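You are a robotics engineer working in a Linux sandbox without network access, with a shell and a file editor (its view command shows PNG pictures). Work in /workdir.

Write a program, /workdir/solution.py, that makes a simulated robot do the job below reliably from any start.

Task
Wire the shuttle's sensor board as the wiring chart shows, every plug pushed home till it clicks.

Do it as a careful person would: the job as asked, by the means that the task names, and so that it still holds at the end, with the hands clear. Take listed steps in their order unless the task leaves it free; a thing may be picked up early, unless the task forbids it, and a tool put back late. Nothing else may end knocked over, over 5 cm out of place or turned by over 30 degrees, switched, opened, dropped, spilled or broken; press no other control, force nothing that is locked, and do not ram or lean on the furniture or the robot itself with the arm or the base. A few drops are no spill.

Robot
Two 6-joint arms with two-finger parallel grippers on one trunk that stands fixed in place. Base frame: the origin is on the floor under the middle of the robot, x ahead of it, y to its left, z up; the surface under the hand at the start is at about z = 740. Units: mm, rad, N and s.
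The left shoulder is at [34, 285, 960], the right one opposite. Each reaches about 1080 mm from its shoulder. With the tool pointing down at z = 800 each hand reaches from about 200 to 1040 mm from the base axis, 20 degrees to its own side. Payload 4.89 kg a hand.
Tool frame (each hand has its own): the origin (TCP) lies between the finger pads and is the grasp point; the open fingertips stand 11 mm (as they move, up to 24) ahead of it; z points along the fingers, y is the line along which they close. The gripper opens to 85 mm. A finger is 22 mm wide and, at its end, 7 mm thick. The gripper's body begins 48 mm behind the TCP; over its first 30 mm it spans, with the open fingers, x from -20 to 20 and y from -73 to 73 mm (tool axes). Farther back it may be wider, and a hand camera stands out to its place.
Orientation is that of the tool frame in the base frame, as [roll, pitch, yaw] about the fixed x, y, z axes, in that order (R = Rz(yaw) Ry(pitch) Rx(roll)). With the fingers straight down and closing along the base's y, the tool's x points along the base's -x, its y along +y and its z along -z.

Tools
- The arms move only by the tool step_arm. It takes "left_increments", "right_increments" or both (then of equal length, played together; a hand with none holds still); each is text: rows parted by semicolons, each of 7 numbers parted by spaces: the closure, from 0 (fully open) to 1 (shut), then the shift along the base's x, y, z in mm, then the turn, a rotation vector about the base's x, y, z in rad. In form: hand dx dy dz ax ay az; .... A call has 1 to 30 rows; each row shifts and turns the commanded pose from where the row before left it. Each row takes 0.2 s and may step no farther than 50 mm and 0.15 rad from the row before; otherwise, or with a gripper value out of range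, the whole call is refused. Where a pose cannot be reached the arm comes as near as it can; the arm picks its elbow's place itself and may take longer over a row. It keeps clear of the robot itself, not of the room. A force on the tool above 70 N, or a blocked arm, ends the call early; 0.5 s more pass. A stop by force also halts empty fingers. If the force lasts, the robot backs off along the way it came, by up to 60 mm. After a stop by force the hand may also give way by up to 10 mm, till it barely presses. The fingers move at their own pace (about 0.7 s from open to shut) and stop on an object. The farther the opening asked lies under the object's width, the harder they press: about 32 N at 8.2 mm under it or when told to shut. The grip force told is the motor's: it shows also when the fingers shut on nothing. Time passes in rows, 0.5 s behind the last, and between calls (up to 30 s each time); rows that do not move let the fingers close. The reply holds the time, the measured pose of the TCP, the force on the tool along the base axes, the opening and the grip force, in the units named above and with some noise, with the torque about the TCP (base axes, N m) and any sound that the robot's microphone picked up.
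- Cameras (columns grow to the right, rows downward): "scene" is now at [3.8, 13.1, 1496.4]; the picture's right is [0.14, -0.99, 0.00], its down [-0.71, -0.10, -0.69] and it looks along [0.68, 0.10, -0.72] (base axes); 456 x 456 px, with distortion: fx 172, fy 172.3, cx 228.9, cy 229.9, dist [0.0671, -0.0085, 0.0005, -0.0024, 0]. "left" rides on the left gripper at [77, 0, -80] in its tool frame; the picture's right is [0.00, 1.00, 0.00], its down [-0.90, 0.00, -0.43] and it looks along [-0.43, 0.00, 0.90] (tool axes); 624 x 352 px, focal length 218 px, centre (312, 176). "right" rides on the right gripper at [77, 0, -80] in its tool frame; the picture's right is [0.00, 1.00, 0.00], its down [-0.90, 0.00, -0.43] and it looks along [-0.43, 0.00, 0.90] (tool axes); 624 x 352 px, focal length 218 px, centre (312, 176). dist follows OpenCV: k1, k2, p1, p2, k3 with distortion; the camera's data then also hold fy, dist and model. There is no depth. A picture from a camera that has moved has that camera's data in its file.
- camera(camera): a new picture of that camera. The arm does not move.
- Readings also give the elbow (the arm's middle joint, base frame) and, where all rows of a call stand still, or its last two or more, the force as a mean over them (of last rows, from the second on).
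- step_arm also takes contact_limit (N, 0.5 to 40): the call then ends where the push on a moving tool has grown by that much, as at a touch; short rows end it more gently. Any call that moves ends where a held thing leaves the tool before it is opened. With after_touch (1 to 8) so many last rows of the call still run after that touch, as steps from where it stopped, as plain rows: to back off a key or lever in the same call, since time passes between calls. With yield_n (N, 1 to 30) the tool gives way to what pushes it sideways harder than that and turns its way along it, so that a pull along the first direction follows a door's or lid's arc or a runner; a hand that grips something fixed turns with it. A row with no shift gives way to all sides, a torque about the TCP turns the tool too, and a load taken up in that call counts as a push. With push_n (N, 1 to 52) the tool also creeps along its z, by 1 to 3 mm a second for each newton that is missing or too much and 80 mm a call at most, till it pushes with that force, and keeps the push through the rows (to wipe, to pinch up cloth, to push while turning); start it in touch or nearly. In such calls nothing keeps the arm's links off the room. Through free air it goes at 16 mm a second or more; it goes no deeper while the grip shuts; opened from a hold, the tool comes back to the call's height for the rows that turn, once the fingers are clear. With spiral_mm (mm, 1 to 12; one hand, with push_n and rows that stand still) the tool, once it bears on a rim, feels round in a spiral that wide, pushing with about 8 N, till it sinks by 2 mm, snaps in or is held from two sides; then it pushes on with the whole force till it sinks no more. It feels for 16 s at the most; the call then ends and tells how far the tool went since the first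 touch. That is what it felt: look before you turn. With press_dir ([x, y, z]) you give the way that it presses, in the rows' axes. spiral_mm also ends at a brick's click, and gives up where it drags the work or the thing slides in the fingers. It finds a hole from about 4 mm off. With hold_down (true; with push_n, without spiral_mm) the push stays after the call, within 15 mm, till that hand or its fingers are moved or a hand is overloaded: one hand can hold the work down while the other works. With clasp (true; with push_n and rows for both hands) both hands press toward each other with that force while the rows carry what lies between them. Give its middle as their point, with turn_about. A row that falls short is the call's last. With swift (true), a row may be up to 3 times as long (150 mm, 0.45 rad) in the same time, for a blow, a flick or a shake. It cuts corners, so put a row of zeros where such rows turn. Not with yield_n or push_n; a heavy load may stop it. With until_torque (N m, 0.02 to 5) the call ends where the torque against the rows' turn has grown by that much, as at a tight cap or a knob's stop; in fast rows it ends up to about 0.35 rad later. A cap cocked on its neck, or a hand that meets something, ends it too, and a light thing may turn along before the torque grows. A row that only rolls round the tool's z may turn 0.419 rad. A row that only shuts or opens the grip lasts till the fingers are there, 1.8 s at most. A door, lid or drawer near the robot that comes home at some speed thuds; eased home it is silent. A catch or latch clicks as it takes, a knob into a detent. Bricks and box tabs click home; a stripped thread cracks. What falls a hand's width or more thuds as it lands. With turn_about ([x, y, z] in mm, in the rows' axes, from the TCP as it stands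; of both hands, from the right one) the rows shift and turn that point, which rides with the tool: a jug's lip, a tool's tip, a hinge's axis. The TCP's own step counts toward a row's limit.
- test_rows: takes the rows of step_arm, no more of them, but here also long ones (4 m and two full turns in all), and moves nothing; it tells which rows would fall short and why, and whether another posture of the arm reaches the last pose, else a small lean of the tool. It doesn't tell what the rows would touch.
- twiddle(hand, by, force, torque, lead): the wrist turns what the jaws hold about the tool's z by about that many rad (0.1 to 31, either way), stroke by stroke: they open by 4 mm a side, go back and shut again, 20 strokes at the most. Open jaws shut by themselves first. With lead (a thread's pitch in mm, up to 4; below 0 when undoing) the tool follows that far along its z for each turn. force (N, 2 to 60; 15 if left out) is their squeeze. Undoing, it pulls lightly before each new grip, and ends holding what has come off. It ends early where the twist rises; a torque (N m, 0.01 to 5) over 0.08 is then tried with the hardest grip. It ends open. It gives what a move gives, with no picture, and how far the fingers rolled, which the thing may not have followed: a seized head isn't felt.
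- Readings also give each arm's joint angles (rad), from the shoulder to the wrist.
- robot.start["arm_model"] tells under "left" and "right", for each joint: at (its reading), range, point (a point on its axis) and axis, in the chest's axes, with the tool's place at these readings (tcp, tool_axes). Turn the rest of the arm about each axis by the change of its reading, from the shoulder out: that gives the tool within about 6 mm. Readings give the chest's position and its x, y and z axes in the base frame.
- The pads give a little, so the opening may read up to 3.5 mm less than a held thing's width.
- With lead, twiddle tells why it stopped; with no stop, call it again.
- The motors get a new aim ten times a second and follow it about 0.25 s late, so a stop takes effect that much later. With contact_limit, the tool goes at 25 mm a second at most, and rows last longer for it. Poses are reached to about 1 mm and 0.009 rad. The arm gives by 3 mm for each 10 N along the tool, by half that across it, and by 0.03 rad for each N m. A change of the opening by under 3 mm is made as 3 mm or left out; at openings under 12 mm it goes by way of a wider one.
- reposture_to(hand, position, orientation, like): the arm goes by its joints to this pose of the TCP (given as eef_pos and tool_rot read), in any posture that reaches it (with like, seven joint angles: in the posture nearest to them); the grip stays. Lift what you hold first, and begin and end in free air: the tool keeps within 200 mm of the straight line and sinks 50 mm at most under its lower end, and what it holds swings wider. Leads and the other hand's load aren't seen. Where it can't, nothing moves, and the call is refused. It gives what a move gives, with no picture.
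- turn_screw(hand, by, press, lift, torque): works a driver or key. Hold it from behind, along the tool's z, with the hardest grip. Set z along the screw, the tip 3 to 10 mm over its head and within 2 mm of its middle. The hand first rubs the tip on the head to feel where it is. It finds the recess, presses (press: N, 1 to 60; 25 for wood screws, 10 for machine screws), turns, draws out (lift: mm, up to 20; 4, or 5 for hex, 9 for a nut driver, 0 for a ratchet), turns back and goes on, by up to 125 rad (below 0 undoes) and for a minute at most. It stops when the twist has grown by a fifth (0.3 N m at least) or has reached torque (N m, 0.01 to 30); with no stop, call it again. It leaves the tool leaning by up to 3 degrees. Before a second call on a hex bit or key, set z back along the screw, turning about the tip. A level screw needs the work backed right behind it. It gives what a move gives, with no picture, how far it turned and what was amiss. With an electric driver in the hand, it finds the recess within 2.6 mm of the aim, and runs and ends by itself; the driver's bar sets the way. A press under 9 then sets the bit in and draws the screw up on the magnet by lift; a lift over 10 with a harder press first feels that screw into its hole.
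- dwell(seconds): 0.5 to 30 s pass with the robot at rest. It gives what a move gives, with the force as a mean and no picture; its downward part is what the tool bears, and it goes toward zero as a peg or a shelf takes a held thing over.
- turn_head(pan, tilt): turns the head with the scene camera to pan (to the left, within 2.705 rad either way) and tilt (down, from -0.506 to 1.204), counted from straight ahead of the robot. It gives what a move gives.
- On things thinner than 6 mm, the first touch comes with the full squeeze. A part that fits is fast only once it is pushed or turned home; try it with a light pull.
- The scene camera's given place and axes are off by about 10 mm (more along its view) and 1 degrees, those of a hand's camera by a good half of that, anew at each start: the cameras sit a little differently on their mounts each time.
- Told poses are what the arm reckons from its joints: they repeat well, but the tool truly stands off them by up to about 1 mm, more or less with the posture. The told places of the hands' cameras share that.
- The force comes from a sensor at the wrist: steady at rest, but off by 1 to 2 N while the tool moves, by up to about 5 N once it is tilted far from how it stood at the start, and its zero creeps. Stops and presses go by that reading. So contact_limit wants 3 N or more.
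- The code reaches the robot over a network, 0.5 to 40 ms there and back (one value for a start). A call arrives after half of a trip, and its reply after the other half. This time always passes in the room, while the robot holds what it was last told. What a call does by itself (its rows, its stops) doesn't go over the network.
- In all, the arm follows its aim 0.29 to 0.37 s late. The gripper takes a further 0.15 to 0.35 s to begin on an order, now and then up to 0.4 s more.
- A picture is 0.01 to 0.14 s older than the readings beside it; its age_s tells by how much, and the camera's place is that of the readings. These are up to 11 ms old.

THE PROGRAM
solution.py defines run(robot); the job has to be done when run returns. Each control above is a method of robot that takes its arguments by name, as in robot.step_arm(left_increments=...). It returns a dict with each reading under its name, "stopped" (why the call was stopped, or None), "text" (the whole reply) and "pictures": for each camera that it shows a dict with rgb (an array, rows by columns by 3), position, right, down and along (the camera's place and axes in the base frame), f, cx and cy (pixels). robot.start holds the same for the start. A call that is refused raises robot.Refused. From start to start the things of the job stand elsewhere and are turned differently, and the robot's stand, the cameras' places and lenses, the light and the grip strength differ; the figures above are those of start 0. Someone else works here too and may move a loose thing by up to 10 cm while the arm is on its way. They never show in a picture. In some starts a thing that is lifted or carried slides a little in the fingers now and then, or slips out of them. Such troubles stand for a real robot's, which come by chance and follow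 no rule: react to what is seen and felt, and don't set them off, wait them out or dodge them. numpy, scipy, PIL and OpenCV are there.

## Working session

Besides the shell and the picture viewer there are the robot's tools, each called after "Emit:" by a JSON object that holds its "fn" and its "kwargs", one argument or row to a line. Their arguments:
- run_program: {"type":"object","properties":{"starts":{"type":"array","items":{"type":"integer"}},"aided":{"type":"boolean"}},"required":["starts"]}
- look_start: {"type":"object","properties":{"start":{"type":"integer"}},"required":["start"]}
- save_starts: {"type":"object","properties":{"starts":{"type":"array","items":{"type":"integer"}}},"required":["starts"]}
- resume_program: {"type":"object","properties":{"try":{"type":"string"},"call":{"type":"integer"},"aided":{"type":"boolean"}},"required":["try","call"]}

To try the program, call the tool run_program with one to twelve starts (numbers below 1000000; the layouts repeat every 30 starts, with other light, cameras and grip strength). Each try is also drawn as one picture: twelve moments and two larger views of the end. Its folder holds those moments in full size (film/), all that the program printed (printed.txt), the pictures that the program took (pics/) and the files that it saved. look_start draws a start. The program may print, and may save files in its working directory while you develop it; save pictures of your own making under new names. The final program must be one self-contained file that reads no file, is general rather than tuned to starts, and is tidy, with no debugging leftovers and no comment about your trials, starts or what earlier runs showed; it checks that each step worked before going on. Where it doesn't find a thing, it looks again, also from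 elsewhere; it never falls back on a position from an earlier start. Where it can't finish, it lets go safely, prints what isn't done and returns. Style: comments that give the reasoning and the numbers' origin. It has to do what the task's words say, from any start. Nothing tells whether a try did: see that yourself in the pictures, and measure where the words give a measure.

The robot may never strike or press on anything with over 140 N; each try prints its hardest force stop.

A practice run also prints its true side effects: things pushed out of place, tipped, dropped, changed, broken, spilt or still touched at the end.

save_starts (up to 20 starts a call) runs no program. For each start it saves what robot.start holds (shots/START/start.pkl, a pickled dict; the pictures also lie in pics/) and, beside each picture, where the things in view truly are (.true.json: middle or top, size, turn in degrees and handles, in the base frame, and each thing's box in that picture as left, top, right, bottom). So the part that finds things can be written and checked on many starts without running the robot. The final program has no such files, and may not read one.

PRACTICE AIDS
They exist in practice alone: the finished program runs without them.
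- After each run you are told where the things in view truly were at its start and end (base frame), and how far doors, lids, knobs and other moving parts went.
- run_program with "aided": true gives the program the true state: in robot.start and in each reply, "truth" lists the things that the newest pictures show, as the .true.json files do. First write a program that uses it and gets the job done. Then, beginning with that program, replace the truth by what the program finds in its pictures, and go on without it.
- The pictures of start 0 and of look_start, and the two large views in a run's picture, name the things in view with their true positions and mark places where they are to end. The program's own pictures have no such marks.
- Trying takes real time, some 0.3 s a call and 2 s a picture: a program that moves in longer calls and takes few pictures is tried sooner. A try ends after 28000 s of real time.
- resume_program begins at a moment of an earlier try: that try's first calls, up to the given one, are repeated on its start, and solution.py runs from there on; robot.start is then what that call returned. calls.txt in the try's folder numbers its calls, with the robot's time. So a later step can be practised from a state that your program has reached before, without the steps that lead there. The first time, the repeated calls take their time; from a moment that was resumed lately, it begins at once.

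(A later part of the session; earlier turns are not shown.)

```bash
cd /workdir && sed -n 470,900p src/60_job.py
```

```text
        if (stopped := move(ways, stride=15)) or not self.seat(arm, hold, v):
            dbg('LOST', stopped, [arm.width for arm in holds])
            if not stopped:
                # Laid back where it was taken, it can be seen and gripped afresh.
                move({arm: way[1::-1] for arm, way in ways.items()}, stride=15, contact_limit=8)
            # A plug that fails twice lies askew where it is, and has to be moved first.
            lead.misses += 1
            lead.crowded += [hold.spot] * (lead.misses > 1)
            return self.set_down(holds)
        lead.plugged.add(v)
        lead.forget()
        self.leave_socket(arm)
        if waiting:
            arm.rest()
            self.plug_in(lead, waiting, sockets)

    def press_home(self, v):
        """Grips the plug in the socket at v again and pushes it; whether there is one and it is home."""
        hold = Hold(Spot(SEATED, v, 0.0), PLUG_RADIUS, SOCKET_OPENING, 6.0, tilt=GRIP_TILT)
        arm = self.arm_for(self.before_socket(hold, SEATED, v))
        # A plug that stands far out takes more than one stroke.
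        for _ in range(3):
            arm.opening = hold.opening
            hop({arm: self.before_socket(hold, SEATED + 2, v, 25)})
            arm.trim()
            if not arm.move(self.before_socket(hold, SEATED + 2, v), stride=4, contact_limit=5):
                set_openings({arm: 0.0})
            there = hold.fits(arm.width)
            home = there and (self.push(arm, hold, v) or arm.clicks > 0)
            dbg('press', round(v), there, home, arm.width, 'CLICK' * arm.clicks)
            self.leave_socket(arm)
            if home or not there:
                break
        return home

    # ------------------------------------------------------------ laying the leads out

    def plan_lanes(self):
        """Puts the leads in the order in which they are plugged in, and gives each its lane.

        A plug that travels over a cord under which its own cord passes would tangle with it. So the
        inner sensors come first, and each inner plug waits on its own side of its port.
        """
        front, right, left = self.edges
        room = {1: left, -1: -right}
        self.leads.sort(key=lambda lead: (room[lead.side], abs(lead.sensor)))
        for k, lead in enumerate(self.leads):
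            group = [other for other in self.leads if other.side == lead.side]
            # From just where the hand needn't lean to 100 mm off the front edge.
            back, behind = UPRIGHT_FROM + 28, len(group) - 1 - group.index(lead)
            u = back + behind * min(75, (front - 98 - back) / max(len(group) - 1, 1))
            vs = lead.side * np.arange(max(lead.side * lead.port - 20, 20), room[lead.side] - LEAD_LENGTH - 60, 5)
            # The inner plug must stay clear of the cords that will by then leave their sockets.
            taken = np.array([np.inf] + [v for other in self.leads[:k] for v in (other.port, other.sensor)])
            v = max(vs, key=lambda v: min(np.abs(taken - v).min(), 50) - 0.1 * abs(v))
            # The outer plug lies beyond the board's end, so it can keep farther from the front edge.
            lead.lane = laid_out(*[u - 30, u][::lead.side], v + lead.side * LEAD_LENGTH / 2)
        dbg('lanes', {lead.colour: lead.lane for lead in self.leads})

    @staticmethod
    def in_lane(table, lead):
        """Whether a lead lies in its lane, or has shown that it will not stay there."""
        plugs = table.plugs[lead.colour]
        return len(plugs) == 2 and (lead.times_laid >= 3 or not lead.kinked and all(
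            abs(plug.u - goal.u) < 30 and abs(plug.v - goal.v) < 15 for plug, goal in zip(plugs, lead.lane)))

    def blockers(self, table, lead, margin=15):
        """The leads that lie within the margin of this one's lane, or where the fingers come down at its ends."""
        return [other for other in self.leads if other is not lead
                and (table.touches(table.cords[other.colour], lead.lane[0], LEAD_LENGTH + PLUG_TIP, PLUG_TIP, margin)
                     or any(table.touches(table.cords[other.colour], end, 15, 15, 24) for end in lead.lane))]

    def neighbours(self, table, lead, waiting):
        """The waiting leads on which a wave of this one could come to lie in its lane."""
        return [other for other in self.blockers(table, lead, WAVE + 10) if other in waiting]

    def spare_lane(self, table, lead, waiting):
        """Where a lead can lie for now, out of the way of the first one waiting, and how poor that place is."""
        front, right, left = self.edges
        us = np.arange(UPRIGHT_FROM + 3, front - 40, 6)
        us_left, us_right, vs = (x.ravel() for x in np.meshgrid(us, us, np.arange(right + 60, left - 60 - LEAD_LENGTH, 20)))
        near = np.abs(us_left - us_right) < 110
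        u, v = np.array([us_left, us_right])[:, near], vs[near]
        v = np.array([v + np.sqrt(LEAD_LENGTH ** 2 - (u[0] - u[1]) ** 2), v])
        part = np.linspace(-0.06, 1.06, 57)[:, None]
        line = u[0] + part * (u[1] - u[0]), v[0] + part * (v[1] - v[0])
        taken = table.other_cords(lead.colour) | table.outlines(
            [plug for other in self.leads if other is not lead for plug in table.plugs[other.colour]])
        room = table.read(ndimage.distance_transform_edt(~taken), *line)
        # Lying on another lead would trap it; the fingers want 22 mm at the plugs; the edge is a danger.
        cost = (np.interp(room.min(0), [3, WAVE, 30, 50], [150, 50, 10, 0])
                + np.interp(np.minimum(room[:6].min(0), room[-6:].min(0)), [14, 24, 45], [150, 15, 0])
                + np.interp(front - u.max(0) - 40 * lead.kinked, [40, 75, 100, 160], [140, 40, 10, 0]))
        for other in waiting:
            if other is not lead:
                # The fingers that come for its plugs would set this lead rolling.
                for plug in table.plugs[other.colour]:
                    cost += np.interp(np.hypot(line[0] - plug.u, line[1] - plug.v).min(0), [24, 42], [60, 0])
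                a, b = other.lane
                within = (line[1] < a.v + 50) & (line[1] > b.v - 50)
                in_way = (within & (np.abs(line[0] - np.interp(line[1], [b.v, a.v], [b.u, a.u])) < 42)).any(0)
                cost += in_way * (100 * (1 + lead.times_parked) if other is waiting[0] else 12 if other.side == waiting[0].side else 3)
        best = None, np.inf
        for k in np.argsort(cost):
            goals = laid_out(*u[:, k], v[:, k].mean())
            leans = [self.lean_needed(goal, [arm]) for arm, goal in zip(self.arms, goals)]
            if None not in leans and cost[k] + 60 * max(leans) < best[1]:
                best = goals, cost[k] + 60 * max(leans)
            if cost[k] > best[1]:
                break
        return best

    def place_for(self, table, lead, waiting):
        """Where a lead that is lifted now would be laid, and how poor that place is."""
        if self.blockers(table, lead) or lead not in waiting:
            return self.spare_lane(table, lead, waiting)
        return lead.lane, 40 if self.neighbours(table, lead, waiting) else -30

    def plan_lift(self, table, lead, waiting, within):
        """The cost of lifting a lead within so many mm of both ends, the arms' plans and its goals, or None."""
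        holds = [self.end_hold(table, lead, end, [arm], within) for arm, end in zip(self.arms, table.ends(lead.colour))]
        if not all(holds) or holds[0].spot.distance(holds[1].spot) < HANDS_APART:
            return None
        goals, cost = self.place_for(table, lead, waiting)
        if not goals:
            return None
        cost += sum(20 * (not hold.on_plug) + 20 * (not hold.firm) for hold in holds)
        for hold, goal in zip(holds, goals):
            # Turned the long way round, an end would put a loop in its cord.
            if abs(hold.spot.yaw - goal.yaw) > np.pi:
                hold.flip = np.pi
        return cost, {arm: (lead, hold) for arm, hold in zip(self.arms, holds)}, goals

    def lift(self, lead, way, plans, goals):
        """Lifts a lead by both ends and lays it straight between the goals."""
        if not (holds := self.take(plans)):
            return
        lead.lifted = 1 + max(other.lifted for other in self.leads)
        lead.times_laid += goals is lead.lane
        lead.times_parked += goals is not lead.lane
        lead.forget()
        # How much of the lead hangs beyond each hand. Along a cord that is less sure, so 10 mm are
        # added, and the hands never stretch it.
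        at = [2.0 * np.hypot(way[0] - holds[arm].spot.u, way[1] - holds[arm].spot.v).argmin() for arm in self.arms]
        beyond = np.array([at[0], 2.0 * way.shape[1] - at[1]]) * [not holds[arm].on_plug for arm in self.arms]
        if beyond.any():
            beyond *= max(LEAD_LENGTH - (at[1] - at[0]) + 10, 0) / beyond.sum()
        goals = {arm: Spot(*goal.at(-back), goal.yaw) for arm, goal, back in zip(self.arms, goals, beyond)}
        # A kinked lead springs off to one side when it is let go. Drawn 20 mm longer than it lies,
        # it is pulled with some 7 N, which takes the kink out.
        stretch = 10.0 * (lead.kinked and not beyond.any())
        lead.kinked &= not stretch
        # The sagging middle and a dangling plug have to pass over the other leads. The stiff cord holds
        # that plug some 45 mm out; the hands move to above it, so that it neither drags nor curls under.
        self.carry(holds, goals, max(80, beyond.max() + 40), np.maximum(beyond - 45, 0) @ [1, -1], stretch)

    def lift_off(self, table, plans):
        """Moves a plug off a lead on which it rests near the front edge; False if neither plug does.

        The grip alone can set that lead rolling, so the other hand holds it and draws it straight.
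        """
        for k, (arm, helper) in enumerate((self.arms, self.arms[::-1])):
            lead, hold = plans[arm]
            for under in self.leads:
                if (under is not lead and hold.on_plug and hold.spot.u > self.edges[0] - 110
                        and table.rests_on(hold.spot, under.colour)
                        and (guard := self.end_hold(table, under, table.ends(under.colour)[1 - k], [helper], FAR_HOLD))
                        and guard.spot.distance(hold.spot) > HANDS_APART):
                    dbg('lift off', lead.colour, under.colour)
                    if holds := self.take({arm: (lead, hold), helper: (under, guard)}):
                        self.carry(holds, {arm: Spot(*self.free_spot(table, lead, hold.spot), arm.side * np.pi / 2),
                                           helper: Spot(guard.spot.u - 10, guard.spot.v + 50 * helper.side, guard.spot.yaw)}, 25)
                    return True
        return False

    def pull_apart(self, table, pair):
        """Draws two leads that are wound round each other off to opposite sides."""
        front, right, left = self.edges
        options = []
        for leads in (pair, pair[::-1]):
            ends = [table.ends(lead.colour)[k] for k, lead in enumerate(leads)]
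            holds = [self.end_hold(table, lead, end, [arm], FAR_HOLD) for arm, lead, end in zip(self.arms, leads, ends)]
            if all(holds) and holds[0].spot.v - holds[1].spot.v > HANDS_APART:
                # The farther they already stand out on those sides, the less has to slide through.
                options.append((ends[0].v - ends[1].v, leads, ends, holds))
        if not options:
            return self.loosen(table, pair[0], min(table.ends(pair[0].colour), key=lambda end: end.u))
        _, leads, ends, holds = max(options, key=lambda option: option[0])
        dbg('pull apart', [lead.colour for lead in leads])
        if not (holds := self.take(dict(zip(self.arms, zip(leads, holds))))):
            return
        others = [table.cords[lead.colour] for lead in self.leads if lead not in leads]
        room = ndimage.distance_transform_edt(~np.any(others, axis=0))
        goals = {}
        for arm, end in zip(self.arms, ends):
            # The plug that trails must stay within the other arm's reach.
            v = np.clip(arm.side * (LEAD_LENGTH + PAST_MIDDLE - 40) - self.board.origin[1], right + 60, left - 60)
            u = max(np.arange(UPRIGHT_FROM + 10, front - 70, 5), key=lambda u: np.minimum(
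                table.read(room, np.linspace(end.u, u), np.linspace(end.v, v)), 30).mean() - 0.02 * abs(u - end.u))
            goals[arm] = Spot(u, v - arm.side * holds[arm].spot.distance(end), arm.side * np.pi / 2)
        self.carry(holds, goals, 25)

    def arc(self, hold, low, pivot):
        """The poses that raise a held plug from a spot to high over another, about which the lead pivots.

        The fingers tilt up on the way, so that the cord hangs from the plug without a sharp bend.
        """
        poses = []
        for angle in np.linspace(0, np.pi / 2, 9):
            out, up = np.cos(angle) ** 1.5, np.sin(angle) ** 1.5
            held = hold.at(Spot(pivot.u + out * (low.u - pivot.u), pivot.v + out * (low.v - pivot.v), out * low.yaw))
            held.tilt = min(1.0, 2 * up)
            poses.append(held.pose(self.board, 5 + HANGING * up))
        return poses + [poses[-1] + np.r_[45 * UP, 0, 0, 0]]

    def rescue(self, table, lead, lost, waiting):
        """Brings back a lead whose one end hangs off the table or lies behind the board; False if it is no such case.

        One hand draws it up by the plug that is left, and lowers it till the other hand can take the other plug.
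        """
        if lost.score or (lost.u > 0 and self.from_edge(lost) > 10):
            return False
        lead.kinked = True
        hold = self.plug_hold(table, lead, max(table.ends(lead.colour), key=lambda end: end.score), self.arms)
        goals, _ = self.place_for(table, lead, waiting)
        if not hold or hold.flip or not goals:
            return False
        goals = dict(zip(self.arms, goals))
        arm = self.arm_for(hold.pose(self.board), self.arc(hold, hold.spot, lost)[-1])
        other, = (other for other in self.arms if other is not arm)
        dbg('rescue', lead.colour, lost, hold, list(goals.values()))
        if not (holds := self.take({arm: (lead, hold)})):
            return True
        lead.lifted = 1 + max(other.lifted for other in self.leads)
        hold = holds[arm]
        stopped = arm.move(*self.arc(hold, hold.spot, lost), *self.arc(hold, goals[arm], goals[other])[:2:-1],
                           stride=20, contact_limit=12)
        view = Table(self.board, self.views_from_above({other: goals[other].v}), self.edges)
        dbg('rescue', stopped)
        dbg_table(view)
        for plug in view.plugs[lead.colour]:
            if (len(holds) == 1 and plug.distance(goals[other]) < 130
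                    and (second := self.plug_hold(view, lead, plug, [other]))):
                holds.update(self.take({other: (lead, second)}) or {})
        self.carry({arm: hold.at(goals[arm]) for arm, hold in holds.items()}, goals, 60, stretch=10.0 * (len(holds) - 1))
        return True

    def worse_end(self, table, lead):
        """The end of a lead that is about to fall off the table, or else the one that is harder to take."""
        ends = table.ends(lead.colour)
        holds = [self.end_hold(table, lead, end, [arm], FAR_HOLD) for arm, end in zip(self.arms, ends)]
        left, right = ((self.from_edge(end) < 25, end.distance(hold.spot) if hold else np.inf)
                       for end, hold in zip(ends, holds))
        return ends[int(right > left)]

    def is_falling(self, table, lead):
        return min(map(self.from_edge, table.ends(lead.colour))) < 25

    def is_exposed(self, table, lead, ways):
        """Whether a lead that still lies as it was found could be nudged off the table by work on the others."""
        others = [other for other in ways if other is not lead]
        if lead.lifted or any(table.rests_on(plug, lead.colour) for other in others for plug in table.plugs[other.colour]):
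            return False
        behind = [other for other in others if ways[other][0].mean() < ways[lead][0].mean()]
        return (ways[lead][0, [0, -1]].max() > self.edges[0] - 80
                or any(table.rests_on(plug, other.colour) for other in behind for plug in table.plugs[lead.colour]))

    def crossings(self, table, ways, waiting):
        """The pairs (upper, lower) of leads that cross; both ways round for two that cannot be lifted apart."""
        pairs = {}
        for upper, lower in itertools.permutations(ways, 2):
            way = ways[lower]
            # A plain crossing covers 2 to 8 points of the lower one's way; wound leads run on together.
            if (covered := table.covered(lower.colour, upper.colour, way)) > 1.0:
                # An end that is pinned down within 130 mm swings when it is freed, which it must not at the edge.
                pinned = any(self.from_edge(end) < 60 and table.covered(lower.colour, upper.colour, near) > 1.0
                             for end, near in zip(table.ends(lower.colour), (way[:, :65], way[:, -65:])))
                pairs[upper, lower] = covered
                if (covered > 9 or pinned) and not self.is_falling(table, upper):
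                    pairs.setdefault((lower, upper), covered)
                    dbg('bound', upper.colour, lower.colour, 'pinned' * pinned)
        # A cord that was laid down against another may lie half on it, which doesn't show from above.
        for upper, lower in itertools.product(ways, waiting):
            if (upper.lifted > lower.lifted and (lower, upper) not in pairs
                    and gap(ways[upper], ways[lower]) < 2 * CORD_RADIUS + 1):
                pairs.setdefault((upper, lower), 0.0)
        return pairs

    def improve(self, table, ways, waiting):
        """Makes the next move towards the lanes; ways holds the trace of each lead."""
        covers = self.crossings(table, ways, waiting)
        uppers = [upper for upper, _ in covers]
        free = [lead for lead in ways if all(lead is not lower for _, lower in covers)]
        falling = [lead for lead in free if self.is_falling(table, lead)]
        due = uppers or (self.blockers(table, waiting[0]) + self.neighbours(table, waiting[0], waiting)
                         + [lead for lead in waiting if not self.blockers(table, lead)])
        movers = falling or [lead for lead in free if lead in due]
        exposed = [lead for lead in free if self.is_exposed(table, lead, ways)]
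        # A lead that has to be dragged or pushed would set those beside it rolling, so they go first.
        beside = [lead for lead in free if lead not in movers and lead.times_parked < 3
                  and any(gap(ways[lead], ways[mover]) < 30 for mover in movers)]
        dbg('covers', {a.colour[0] + b.colour[0]: round(float(x), 1) for (a, b), x in covers.items()},
            *(name + ':' + ''.join(lead.colour[0] for lead in group) for name, group in
              (('falling', falling), ('exposed', exposed), ('movers', movers), ('beside', beside)) if group))
        for group in [movers] if falling else [exposed, movers, beside]:
            # The end of a lead that crosses another must not be dragged free, so there a far hold has to do.
            plans = {lead: plan for lead in group if (plan := self.plan_lift(
                table, lead, waiting, FAR_HOLD if lead in uppers + falling else NEAR_HOLD))}
            lead = min(plans, key=lambda lead: plans[lead][0], default=None)
            # A lead that is not due only goes if there is a fair place for it.
            if lead and (group is movers or plans[lead][0] < 70):
                cost, holds, goals = plans[lead]
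                dbg('chosen', lead.colour, round(cost))
                if not self.lift_off(table, holds):
                    self.lift(lead, ways[lead], holds, goals)
                return
        if not movers:
            return self.pull_apart(table, max(covers, key=lambda pair: min(covers[pair], covers.get(pair[::-1], 0))))
        lead = min(movers, key=lambda lead: len(lead.failures))
        end = self.worse_end(table, lead)
        if not self.rescue(table, lead, end, waiting):
            self.loosen(table, lead, end)

    def lay_out(self):
        """Undoes all crossings, then brings the leads to their lanes, the last to be plugged in first."""
        table = self.whole_table()
        self.plan_lanes()
        for _ in range(6 * len(self.leads)):
            ways = {lead: table.trace(lead.colour) for lead in self.leads if table.cords[lead.colour].any()}
            waiting = [lead for lead in reversed(ways) if not self.in_lane(table, lead)]
            if not waiting:
                return
            self.improve(table, ways, waiting)
            table = self.whole_table()

    # ------------------------------------------------------------ plugging in

    def loose_end(self, table, lead):
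        """The end of a lead that is next to be plugged in: its plug, or where its cord is last seen."""
        if lead.plugged:
            return table.free_end(lead.colour, Spot(PLATE_EDGE, *lead.plugged, 0.0))
        return max(table.ends(lead.colour)[::-lead.side], key=lambda end: end.score > 0)

    def connect_both(self, lead):
        """Plugs in a lead with a hand on each plug, if both can be had and each arm reaches its socket.

        That is the safer way: a free plug rolls like a wheel while the other one is turned to its socket.
        """
        table = Table(self.board, self.views_from_above({arm: end.v for arm, end in zip(self.arms, lead.lane)}), self.edges)
        dbg_table(table)
        sockets = dict(zip(self.arms, sorted((lead.port, lead.sensor), reverse=True)))
        plans = {}
        for arm, plug in zip(self.arms, table.plugs[lead.colour]):
            # More tilt lets an arm reach some 20 mm farther, at the cost of a shallower grip.
            for tilt in (GRIP_TILT, GRIP_TILT + 0.1):
                hold = self.plug_hold(table, lead, plug, [arm], tilt=tilt)
                if (hold and hold.firm and not hold.flip
                        and arm.reaches(self.before_socket(hold, SEATED, sockets[arm])) > 14):
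                    plans.setdefault(arm, (lead, hold))
        dbg('both', lead.colour, len(plans), [hold.tilt for _, hold in plans.values()])
        if len(plans) == 2 and (holds := self.take(plans, firm=True)):
            self.plug_in(lead, holds, sockets)

    def connect(self, lead, v):
        """Brings the plug for the socket at v to where one hand can take it, and plugs it in."""
        for _ in range(12):
            if v in lead.plugged:
                return
            expected = lead.port + SIDEWAYS * lead.side if v == lead.sensor else lead.lane[lead.side > 0].v
            table = self.table_near(expected)
            plugs = [plug for plug in table.plugs[lead.colour] if abs(plug.v - expected) < 200]
            if not plugs:
                table = self.whole_table()
                if not table.cords[lead.colour].any():
                    return
            end = plugs[0] if plugs else self.loose_end(table, lead)
            hold = self.plug_hold(table, lead, end, self.arms, tilt=GRIP_TILT)
            dbg('connect', lead.colour, round(v), end, hold)
            if not hold or not hold.firm or hold.flip:
                self.loosen(table, lead, end)
                continue
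            arm = self.arm_for(hold.pose(self.board), self.before_socket(hold, SEATED, v))
            if holds := self.take({arm: (lead, hold)}, firm=True):
                self.plug_in(lead, holds, {arm: v})

    def work(self):
        self.board, views = survey_board(self.arms)
        self.leads = [Lead(*row) for row in read_chart(self.arms, self.board, views)]
        self.lay_out()
        for _ in range(3):
            for lead in self.leads:
                if not lead.plugged:
                    self.connect_both(lead)
                self.connect(lead, lead.port)
                self.connect(lead, lead.sensor)
            # A brush against a cord can unlatch its plug, so each one is tried once more at the end.
            for v, lead in sorted(((v, lead) for lead in self.leads for v in lead.plugged), key=lambda pair: pair[0]):
                if not self.press_home(v):
                    lead.plugged.remove(v)
            if all(len(lead.plugged) == 2 for lead in self.leads):
                break

    def clear_hands(self):
        """Sets down whatever is still held, and takes the hands away."""
        for arm in self.arms:
            arm.aim_as_measured()
            if not arm.opening:
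                self.set_down({arm: Hold(Spot(0.0, 0.0, 0.0), PLUG_RADIUS, SOCKET_OPENING, 0.0)})
            arm.rest()

    def report(self):
        undone = [f"the {lead.colour} lead is not in its {what}" for lead in self.leads
                  for what, v in (("port", lead.port), ("sensor", lead.sensor)) if v not in lead.plugged]
        if not self.leads:
            undone = ["no lead is plugged in"]
        print("Not done: " + "; ".join(undone) + "." if undone else "Done: all plugs are home.")


def run(robot):
    job = Wiring(robot)
    try:
        job.work()
    except (Unfinished, robot.Refused) as reason:
        print("Stopped:", reason)
    finally:
        job.report()
        job.clear_hands()
```

```bash
cd /workdir && cat src/10_geom.py src/20_arm.py src/40_table.py
```

```text
import copy
import itertools

import cv2
import numpy as np
from scipy import ndimage, optimize, sparse
from scipy.sparse import csgraph
from scipy.spatial.distance import cdist
from scipy.spatial.transform import Rotation

UP = np.array([0.0, 0.0, 1.0])
SIDE = {"left": 1, "right": -1}

# The robot, from its description.
TABLE_Z = 740.0
CAMERA_AT = np.array([77.0, 0.0, -80.0])    # in the tool frame
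CAMERA_LEAN = 0.4448                        # from the tool's z towards its -x
FULL_OPENING = 85.0
PAD_HALF_WIDTH = 11.0
PAD_THICKNESS = 7.0


# ---------------------------------------------------------------- geometry

def turn(vector):
    return Rotation.from_rotvec(vector).as_matrix()


def heading(yaw):
    return np.array([np.cos(yaw), np.sin(yaw), 0.0])


def wrap(angle):
    return (angle + np.pi) % (2 * np.pi) - np.pi


FINGERS_DOWN = np.diag([-1.0, 1.0, -1.0])


def tool_axes(yaw, tilt, roll):
    """Fingers down, their tips swung by tilt towards yaw (away from the camera) and by roll to its left."""
    return Rotation.from_euler("ZYX", [yaw, -tilt, roll]).as_matrix() @ FINGERS_DOWN


def finger_reach(opening):
    """How far the fingertips stand ahead of the TCP: 11 mm open, 24 shut, on a circle between."""
    return 24.3 - 13.3 * (max(opening - 12.0, 0.0) / 73.0) ** 2


class View:
    """A hand camera's picture, with the camera's place corrected for its mount."""

    def __init__(self, picture, opening, mount):
        self.rgb = np.ascontiguousarray(picture["rgb"])
        self.f = picture["f"]
        # The told centre counts from the picture's corner, arrays count from the first pixel's middle.
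        self.centre = np.array([picture["cx"], picture["cy"]]) - 0.5
        self.told_origin = np.array(picture["position"], float)
        self.told_axes = Rotation.from_matrix(
            np.array([picture["right"], picture["down"], picture["along"]]).T).as_matrix()
        s, c = np.sin(CAMERA_LEAN), np.cos(CAMERA_LEAN)
        self.tool = self.told_axes @ np.array([[0, 1, 0], [-c, 0, -s], [-s, 0, c]])
        self.tcp = self.told_origin - self.tool @ CAMERA_AT
        self.opening = opening
        self.set_mount(mount)

    def set_mount(self, mount):
        """mount: the camera's true shift (mm) and turn (rad), in its own axes."""
        self.origin = self.told_origin + self.told_axes @ mount[:3]
        self.axes = self.told_axes @ turn(mount[3:])

    def project(self, points):
        local = (np.asarray(points) - self.origin) @ self.axes
        return self.centre + self.f * local[..., :2] / np.maximum(local[..., 2:], 1.0)

    def rays(self, pixels):
        flat = (np.asarray(pixels, float) - self.centre) / self.f
        return flat @ self.axes[:, :2].T + self.axes[:, 2]

    def sample(self, points, image=None):
        """The picture (or an image of its size) at a grid of points in space."""
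        at = self.project(points).astype(np.float32)
        if image is None:
            return cv2.remap(self.rgb, at, None, cv2.INTER_CUBIC, borderMode=cv2.BORDER_REPLICATE)
        return cv2.remap(image, at, None, cv2.INTER_NEAREST)

    def cover(self, mask, points, margin):
        """Clears the pixels of mask that the convex hull of points hides."""
        hull = cv2.convexHull(np.clip(self.project(points), -5000, 5000).astype(np.int32))
        cv2.fillConvexPoly(mask, hull, 0)
        cv2.polylines(mask, [hull], True, 0, 2 * margin)

    def unhidden(self, margin=4):
        """1 where the picture shows the room rather than the hand's own fingers."""
        mask = np.zeros(self.rgb.shape[:2], np.uint8)
        mask[2:-2, 2:-2] = 1
        half, tip = self.opening / 2, finger_reach(self.opening)
        # Sections through a finger: (z, half its depth, inner y, outer y).
        sections = [(tip, 11, half, half + 8), (tip - 18, 11, half, half + 12),
                    (tip - 38, 13, half, half + 14), (tip - 50, 20, half - 3, half + 26),
                    (-62, 20, 0, 75)]
        for side in (1, -1):
            for pair in zip(sections, sections[1:]):
                corners = [[sx * x, side * y, z] for z, x, *ys in pair for y in ys for sx in (1, -1)]
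                self.cover(mask, self.tcp + np.array(corners) @ self.tool.T, margin)
        return mask



# ---------------------------------------------------------------- the arms

TRAVEL_Z = 880.0            # the fingertips clear the sensors' tops, 100 mm over the table


def raised(pose):
    return np.r_[pose[:2], max(pose[2], TRAVEL_Z), pose[3:]]


def play(rows, **options):
    """Plays each arm's rows of shift and turn together; returns why they were stopped, or None."""
    texts = {f"{arm.name}_increments": ";".join(
        " ".join(f"{x:.5f}" for x in (1 - arm.opening / FULL_OPENING, *row)) for row in own)
        for arm, own in rows.items()}
    reply = next(iter(rows)).robot.step_arm(**texts, **options)
    for arm in rows:
        arm.reply = reply
        arm.clicks += (reply.get("heard") or "").count("snap")
    return reply["stopped"]


def move(ways, stride=40.0, **options):
    """Takes each arm through its poses in rows of stride mm; returns why it was stopped, or None.

    The angles change as numbers, so the wrist never takes the way round through its stop.
    """
    steps, last = [], np.array([arm.aim for arm in ways])
    for poses in zip(*ways.values()):
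        change = np.array(poses, float) - last
        # Rows turn at a pace that matches their stride, up to 0.12 rad (0.15 is allowed).
        count = int(np.ceil(max(np.linalg.norm(change[:, :3], axis=1).max() / stride,
                                np.linalg.norm(change[:, 3:], axis=1).max() / min(0.12, stride / 150), 1)))
        steps += [last + change * (i + 1) / count for i in range(count)]
        last = steps[-1]
    for first in range(0, len(steps), 30):
        rows = {arm: [arm.row_to(step[k]) for step in steps[first:first + 30]] for k, arm in enumerate(ways)}
        stopped = play(rows, **options)
        # A row that cannot be reached ends the call without a stop. A hard push gives 8 mm at most.
        if stopped or any(np.linalg.norm(arm.aim[:3] - arm.position) > 12 for arm in ways):
            for arm in ways:
                arm.aim_as_measured()
            return stopped or "fell short"
    return None


def hop(goals):
    """Takes each arm to its pose by way of a height at which nothing stands; False if it didn't get there."""
    for _ in range(2):
        if not move({arm: [raised(arm.aim), raised(pose), pose] for arm, pose in goals.items()}):
            return True
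        # Drawn up and in towards its shoulder, a hand has more room and more reach.
        for arm in goals:
            arm.shift(15 * UP - 40 * heading(np.arctan2(arm.aim[1] - arm.side * 420, arm.aim[0])))
    return False


class Arm:
    """One arm. Its aim is a pose of six numbers: the TCP's x, y, z, then yaw, tilt and roll."""

    def __init__(self, robot, name):
        self.robot, self.name, self.side = robot, name, SIDE[name]
        self.reply = robot.start
        self.opening = FULL_OPENING
        self.mount = np.zeros(6)
        self.clicks = 0
        self.aim = np.zeros(6)
        self.aim_as_measured()

    def read(self, what):
        return np.array(self.reply[f"{self.name}_{what}"], float)

    @property
    def position(self):
        return self.read("eef_pos")

    @property
    def axes(self):
        return Rotation.from_euler("xyz", self.read("tool_rot")).as_matrix()

    @property
    def width(self):
        return float(self.read("width"))

    @property
    def force(self):
        return self.read("contact_force")

    def spare_reach(self, pose):
        """By how many mm the upper arm and forearm, 817 mm together, are longer than a pose needs.

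        By the arm's model they swing in an upright plane through the shoulder. The wrist lies 242 mm
        behind the TCP, 134 mm inward of that plane and, square to the tool, 100 mm beyond the forearm.
        """
        along = tool_axes(*pose[3:])[:, 2]
        wrist = pose[:3] - 242 * along - [60, self.side * 420, 960]
        outward = heading(np.arctan2(wrist[1], wrist[0]) + self.side * np.arcsin(134 / np.hypot(*wrist[:2])))
        link = np.array([-along[2], along @ outward])
        return 817 - np.linalg.norm([wrist @ outward, wrist[2]] - 100 * link / np.linalg.norm(link))

    def reaches(self, pose):
        """The spare reach at a pose or on the way to it from above, whichever is less."""
        return min(self.spare_reach(pose), self.spare_reach(raised(pose)))

    def aim_as_measured(self):
        yaw, pitch, roll = Rotation.from_matrix(self.axes @ FINGERS_DOWN).as_euler("ZYX")
        self.aim = np.r_[self.position, self.aim[3] + wrap(yaw - self.aim[3]), -pitch, roll]

    def row_to(self, pose):
        """The row from the aim to a pose, which becomes the aim."""
        twist = Rotation.from_matrix(tool_axes(*pose[3:]) @ tool_axes(*self.aim[3:]).T).as_rotvec()
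        row, self.aim = np.r_[pose[:3] - self.aim[:3], twist], pose
        return row

    def wait(self, rows=1, **options):
        return play({self: np.zeros((rows, 6))}, **options)

    def move(self, *poses, **options):
        return move({self: poses}, **options)

    def shift(self, by, **options):
        return self.move(self.aim + np.r_[by, 0, 0, 0], **options)

    def trim(self):
        """Takes out what the arm stands off its aim in free air (a stop leaves up to 2 mm)."""
        for _ in range(2):
            error = self.aim[:3] - self.position
            twist = Rotation.from_matrix(tool_axes(*self.aim[3:]) @ self.axes.T).as_rotvec()
            # Less than the one is as near as the arm gets; more than the other, and it is held back.
            misses = np.array([np.linalg.norm(error), np.linalg.norm(twist)])
            if (misses < [0.9, 0.012]).all() or (misses > [14, 0.14]).any():
                return
            play({self: [np.r_[error, twist]]})

    def look(self):
        # The picture may be 0.14 s older than the camera's told place, so let the arm come to rest.
        self.wait()
        return View(self.robot.camera(camera=self.name)["pictures"][self.name], self.width, self.mount)

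    def rest(self):
        """Up and out to the side, clear of the other arm and of its camera's view."""
        home = np.array([560.0, self.side * 520.0, 1060.0, 0.0, 0.0, 0.0])
        if np.abs(self.aim - home).max() > 1:
            hop({self: home})


# ---------------------------------------------------------------- the leads on the table

# Hue (rad, red = 0) and depth of each lead's colour, measured relative to the grey table.
HUES = {"red": (0.03, 0.80), "yellow": (0.90, 1.10), "green": (2.24, 0.50), "blue": (-2.40, 0.65)}
COLOURS = (*HUES, "white")

# A plug, measured in close pictures, along its axis from the middle of its coloured body.
PLUG_RADIUS, CORD_RADIUS = 8.0, 2.25
PLUG_TIP, PLUG_COLLAR, PLUG_BODY, PLUG_TAIL = 35.0, 24.0, 12.0, -24.0
LEAD_LENGTH = 515.0         # between the two bodies, as a lead lies after a pull
PLATE_EDGE = 31.0           # u of the edge of the board's base plate
PLATE_OVERHANG = 68.0       # of the plate beyond the outermost sockets
PLATE_HEIGHT = 8.0


def chroma(rgb):
    """Colour as a complex number: its angle is the hue, its size the distance from grey."""
    return rgb @ np.exp(2j * np.pi * np.arange(3) / 3)


def colour_shares(rgb):
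    """For each coloured lead, how much (0 to 1) of each white-balanced pixel it fills.

    A hue between two leads' hues is shared between them, as where their cords cross.
    """
    tint = chroma(rgb)
    knots = [hue + edge for hue, _ in HUES.values() for edge in (-0.2, 0.2)]
    return {colour: np.clip(np.abs(tint) / depth, 0, 1)
            * np.interp(np.angle(tint), knots, np.repeat([other == colour for other in HUES], 2), period=2 * np.pi)
            for colour, (_, depth) in HUES.items()}


def plug_outline(a):
    """The radius of a plug and its cord at a mm along it."""
    return np.interp(a, [PLUG_TAIL, -PLUG_BODY - 1, -PLUG_BODY, PLUG_COLLAR, PLUG_COLLAR + 1, PLUG_TIP, PLUG_TIP + 1],
                     [CORD_RADIUS, 5.5, PLUG_RADIUS, PLUG_RADIUS, 4.0, 4.0, -2.0])


class Spot:
    """A place on the table (u, v) with a direction (yaw from the board's inward direction)."""

    def __init__(self, u, v, yaw, score=0.0):
        self.u, self.v, self.yaw, self.score = u, v, wrap(yaw), score

    def at(self, along, across=0.0):
        """The (u, v) of points given along the direction and to the left of it."""
        s, c = np.sin(self.yaw), np.cos(self.yaw)
        return self.u - c * along + s * across, self.v + s * along + c * across

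    def turned(self, by):
        return Spot(self.u, self.v, self.yaw + by)

    def distance(self, other):
        return np.hypot(self.u - other.u, self.v - other.v)


class Table:
    """The table from above at a cell a mm, pieced from views: where each colour lies, and the plugs."""

    U, V = np.mgrid[-130:340, -800:800].astype(float)

    def __init__(self, board, views, edges=None):
        """edges: the u of the table's front edge and the v of its right and left ends, once known."""
        self.plate = ((self.U < PLATE_EDGE + 4) & (self.V < board.sensors[0] + PLATE_OVERHANG)
                      & (self.V > board.sensors[-1] - PLATE_OVERHANG))
        ground = ~self.plate
        if edges is not None:
            ground &= (self.U < edges[0] + 5) & (self.V > edges[1]) & (self.V < edges[2])
        self.shares = {colour: np.zeros(self.U.shape, np.float32) for colour in COLOURS}
        self.bare = np.zeros(self.U.shape, bool)
        # Seen from any side, a round plug is centred on where its axis lies.
        grid = board.point(self.U, self.V, TABLE_Z + PLUG_RADIUS)
        nearest = np.full(self.U.shape, np.inf)
        for view in views:
            # Beyond 55 degrees from the vertical a plug's outline is smeared too far.
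            distance = np.linalg.norm(grid - view.origin, axis=2)
            seen = ((view.sample(grid, view.unhidden()) > 0)
                    & (distance < 1.75 * (view.origin[2] - TABLE_Z)))
            if (seen & ground).sum() < 1000:
                continue
            shares, bare = self.classify(view.sample(grid), seen & ground)
            better = seen & (distance < nearest)
            nearest[better], self.bare[better] = distance[better], bare[better]
            for colour in COLOURS:
                self.shares[colour][better] = (shares[colour] * ground)[better]
        self.seen = np.isfinite(nearest)
        self.plugs, self.cords = {}, {}
        for colour in COLOURS:
            self.plugs[colour] = self.find_plugs(colour)
            if colour != "white":
                # Their shining metal is not part of the white lead, which comes last.
                self.shares["white"][self.outlines(self.plugs[colour], 4)] = 0
            # Specks and glints are smaller than 30 mm of cord.
            pieces, _ = ndimage.label(self.shares[colour] > 0.33)
            self.cords[colour] = (pieces > 0) & (np.bincount(pieces.ravel())[pieces] > 150)

    @staticmethod
    def classify(rgb, ground):
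        """Each colour's share of each cell, and where the table's top is, in one view from above."""
        rgb = cv2.GaussianBlur(rgb.astype(np.float32), (0, 0), 0.8)
        # The floor is far darker than the table, which fills most of the rest.
        light = rgb[ground].mean(1)
        grey = np.median(rgb[ground][light > 0.65 * np.percentile(light, 85)], axis=0)
        rgb /= grey
        level, tinted = rgb.min(2), np.abs(chroma(rgb)) > 0.2
        plain = ground & (level > 0.5) & ~tinted
        # The hand shades the table unevenly, so white is judged against a median over 45 mm,
        # with the coloured leads and their shadows painted over.
        weight = ndimage.binary_erosion(plain, iterations=4).astype(np.float32)
        smooth = (cv2.blur(level * weight, (61, 61)) + 0.01) / (cv2.blur(weight, (61, 61)) + 0.01)
        background = cv2.medianBlur(np.clip(100 * np.where(weight > 0, level, smooth), 1, 255).astype(np.uint8), 45) / 100
        # White is some 35 % brighter than the table, unless the picture's range ends before that.
        contrast = np.clip(255 / grey.max() - background, 0.12, 0.35 * background)
        shares = colour_shares(rgb)
        shares["white"] = np.clip(1.2 * (level - background) / contrast - 0.2, 0, 1)
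        return shares, plain

    def read(self, layer, u, v):
        cells = np.broadcast_arrays(u - self.U[0, 0], v - self.V[0, 0])
        return ndimage.map_coordinates(layer, cells, output=np.float32, order=1, prefilter=False)

    def find_plugs(self, colour):
        """The best two matches of a plug's coloured outline, from left to right."""
        share = self.shares[colour]
        a, b = (x.ravel() for x in np.mgrid[-44:46:1.5, -13.5:14:1.5])
        outline = np.clip(0.5 + (plug_outline(a) - np.abs(b)) / 3, 0, 1)
        metal = np.clip(0.5 + (a - PLUG_BODY) / 3, 0, 1)
        # Metal has no colour, but it may shine as bright as white does.
        keep = (outline * metal < 0.1) | (colour != "white")
        a, b, pattern = a[keep], b[keep], (outline * (1 - metal))[keep]
        pattern = (pattern - pattern.mean()) / np.linalg.norm(pattern - pattern.mean())

        def mismatch(x):
            values = self.read(share, *Spot(*x).at(a, b))
            return -(values @ pattern) / (np.linalg.norm(values - values.mean()) + 1.0)

        def refine(start):
            simplex = start + np.vstack([np.zeros(3), np.diag([2, 2, 0.1])])
            fit = optimize.minimize(mismatch, start, method="Nelder-Mead",
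                                    options={"initial_simplex": simplex, "xatol": 0.02})
            return Spot(*fit.x, score=-fit.fun)

        def cord_behind(spot):
            """A shining pin looks much like a white tail, but only the tail has a cord behind it."""
            return self.read(share, *spot.at(*np.mgrid[-70:-44:2, -12:13])).max(1).mean()

        blobs, found = cv2.blur(share, (13, 13)), []
        for _ in range(5):
            cell = np.unravel_index(blobs.argmax(), blobs.shape)
            if blobs[cell] < 0.4:
                break
            blob = Spot(self.U[cell], self.V[cell], 0.0)
            blobs[np.hypot(self.U - blob.u, self.V - blob.v) < 22] = 0
            rough = min((np.r_[Spot(blob.u, blob.v, yaw).at(along), yaw]
                         for yaw in np.arange(-np.pi, np.pi, 0.2) for along in (-10, -3, 4)), key=mismatch)
            found.append(max((refine(rough), refine(rough + [0, 0, np.pi])),
                             key=lambda spot: spot.score + 0.3 * cord_behind(spot)))
        plugs = []
        for spot in sorted(found, key=lambda spot: -spot.score):
            whole = self.read(self.seen, *spot.at(np.array([PLUG_TAIL, 0, PLUG_COLLAR]))).all()
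            if spot.score > 0.75 and whole and all(spot.distance(plug) > 25 for plug in plugs):
                plugs.append(spot)
        return sorted(plugs[:2], key=lambda spot: -spot.v)

    def outlines(self, plugs, margin=0):
        """The cells that these plugs cover."""
        mask = np.zeros(self.U.shape, np.uint8)
        a = np.array([PLUG_TAIL, -PLUG_BODY, PLUG_COLLAR, PLUG_TIP + margin])
        b = np.array([CORD_RADIUS, PLUG_RADIUS, PLUG_RADIUS, 4.0]) + margin
        for plug in plugs:
            u, v = plug.at(np.r_[a, a[::-1]], np.r_[b, -b[::-1]])
            cv2.fillConvexPoly(mask, np.c_[v - self.V[0, 0], u - self.U[0, 0]].round().astype(np.int32), 1)
        return mask > 0

    def other_plugs(self, plug):
        return self.outlines([other for plugs in self.plugs.values() for other in plugs if other is not plug])

    def other_cords(self, colour):
        return np.any([self.cords[other] for other in COLOURS if other != colour], axis=0)

    def touches(self, layer, spot, back, ahead, half_width):
        """Whether more than a few stray cells of layer lie in a rectangle round the spot."""
        return self.read(layer, *spot.at(*np.mgrid[-back:ahead + 1, -half_width:half_width + 1])).sum() > 6

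    def rests_on(self, plug, colour):
        """Whether a plug lies on, or within 4 mm of, the lead of another colour."""
        return self.touches(self.cords[colour], plug, 6 - PLUG_TAIL, PLUG_TIP + 3, PLUG_RADIUS + 4)

    def cord_spots(self, colour):
        """Spots along the middle of a lead's cord, about 5 mm apart; each may point either way."""
        share = cv2.GaussianBlur(self.shares[colour], (0, 0), 2.0)
        slope = cv2.Sobel(share, -1, 0, 1) + 1j * cv2.Sobel(share, -1, 1, 0)
        # A cord's two edges slope opposite ways, so they add up when their angle is doubled.
        across = ndimage.gaussian_filter(slope ** 2, 5)
        straight = np.abs(across) > 0.8 * ndimage.gaussian_filter(np.abs(slope) ** 2, 5)
        middle = (share > 0.25) & (share > 0.93 * ndimage.maximum_filter(share, 5))
        cells = np.argwhere(middle & straight & self.cords[colour] & ~self.outlines(self.plugs[colour], 14))
        _, picks = np.unique(cells // 6, axis=0, return_index=True)
        return [Spot(self.U[i, j], self.V[i, j], np.pi / 2 - np.angle(across[i, j]) / 2) for i, j in cells[picks]]

    def comes_off_plate(self, colour, spot):
        """Whether a cord runs from this spot onto the base plate within 35 mm, and no plug shows there."""
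        u, v = spot.at(np.arange(-35, 36))
        k = np.abs(u - PLATE_EDGE - 6).argmin()
        return (abs(u[k] - PLATE_EDGE - 6) < 1 and self.read(self.plate, u - 5, v)[k] > 0
                and self.touches(self.cords[colour], Spot(u[k], v[k], spot.yaw), 4, 4, 7)
                and all(plug.distance(spot) > 150 for plug in self.plugs[colour]))

    def free_end(self, colour, start):
        """The end of a lead away from a spot on it: its plug, or where its cord is last seen."""
        if plugs := [plug for plug in self.plugs[colour] if plug.distance(start) > 30]:
            return plugs[0]
        u, v = self.U[self.cords[colour]], self.V[self.cords[colour]]
        far = np.hypot(u - start.u, v - start.v).argmax()
        return Spot(u[far], v[far], np.arctan2(v[far] - start.v, start.u - u[far]))

    def ends(self, colour):
        """A lead's two ends from left to right."""
        first = self.free_end(colour, Spot(0.0, self.V.min(), 0.0))
        ends = first, self.free_end(colour, first)
        if not first.score:
            ends = self.free_end(colour, ends[1]), ends[1]
        return sorted(ends, key=lambda end: -end.v)

    def trace(self, colour):
        """The u and v along a lead, left end first, 2 mm apart: the cheapest way over its colour."""
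        cost = 1 / (0.03 + cv2.blur(self.shares[colour], (3, 3))[::2, ::2] ** 2)
        index = np.arange(cost.size).reshape(cost.shape)
        here, graph = index[:-1, 1:-1].ravel(), 0
        for down, right in ((0, 1), (1, -1), (1, 0), (1, 1)):
            there = here + down * cost.shape[1] + right
            price = (cost.flat[here] + cost.flat[there]) * np.hypot(down, right)
            graph = graph + sparse.csr_array((price, (here, there)), shape=(cost.size, cost.size))
        first, last = (np.hypot(self.U - end.u, self.V - end.v)[::2, ::2].argmin() for end in self.ends(colour))
        _, previous = csgraph.dijkstra(graph, directed=False, indices=last, return_predecessors=True)
        way = [first]
        while way[-1] != last:
            way.append(previous[way[-1]])
        u, v = (ndimage.gaussian_filter1d(grid[::2, ::2].flat[way], 2, mode="nearest") for grid in (self.U, self.V))
        length = np.r_[0, np.cumsum(np.hypot(np.diff(u), np.diff(v)))]
        return np.array([np.interp(np.arange(0, length[-1] + 1, 2), length, x) for x in (u, v)])

    def covered(self, colour, other, way):
        """On how many points of a lead's way the other colour shows instead of its own."""
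        return np.clip(self.read(self.shares[other] * self.cords[other], *way)
                       - self.read(self.shares[colour], *way), 0, 1).sum()

    def edges(self):
        """The u of the table's front edge and the v of its right and left ends."""
        rows = self.bare[:, np.abs(self.V[0]) < 400].mean(1) > 0.3
        columns = self.bare[(self.U[:, 0] > 80) & (self.U[:, 0] < 240)].mean(0) > 0.4
        runs, _ = ndimage.label(ndimage.binary_closing(columns, iterations=25))
        along = self.V[0, runs == np.bincount(runs[columns]).argmax()]
        return self.U[rows, 0].max(), along.min(), along.max()
```

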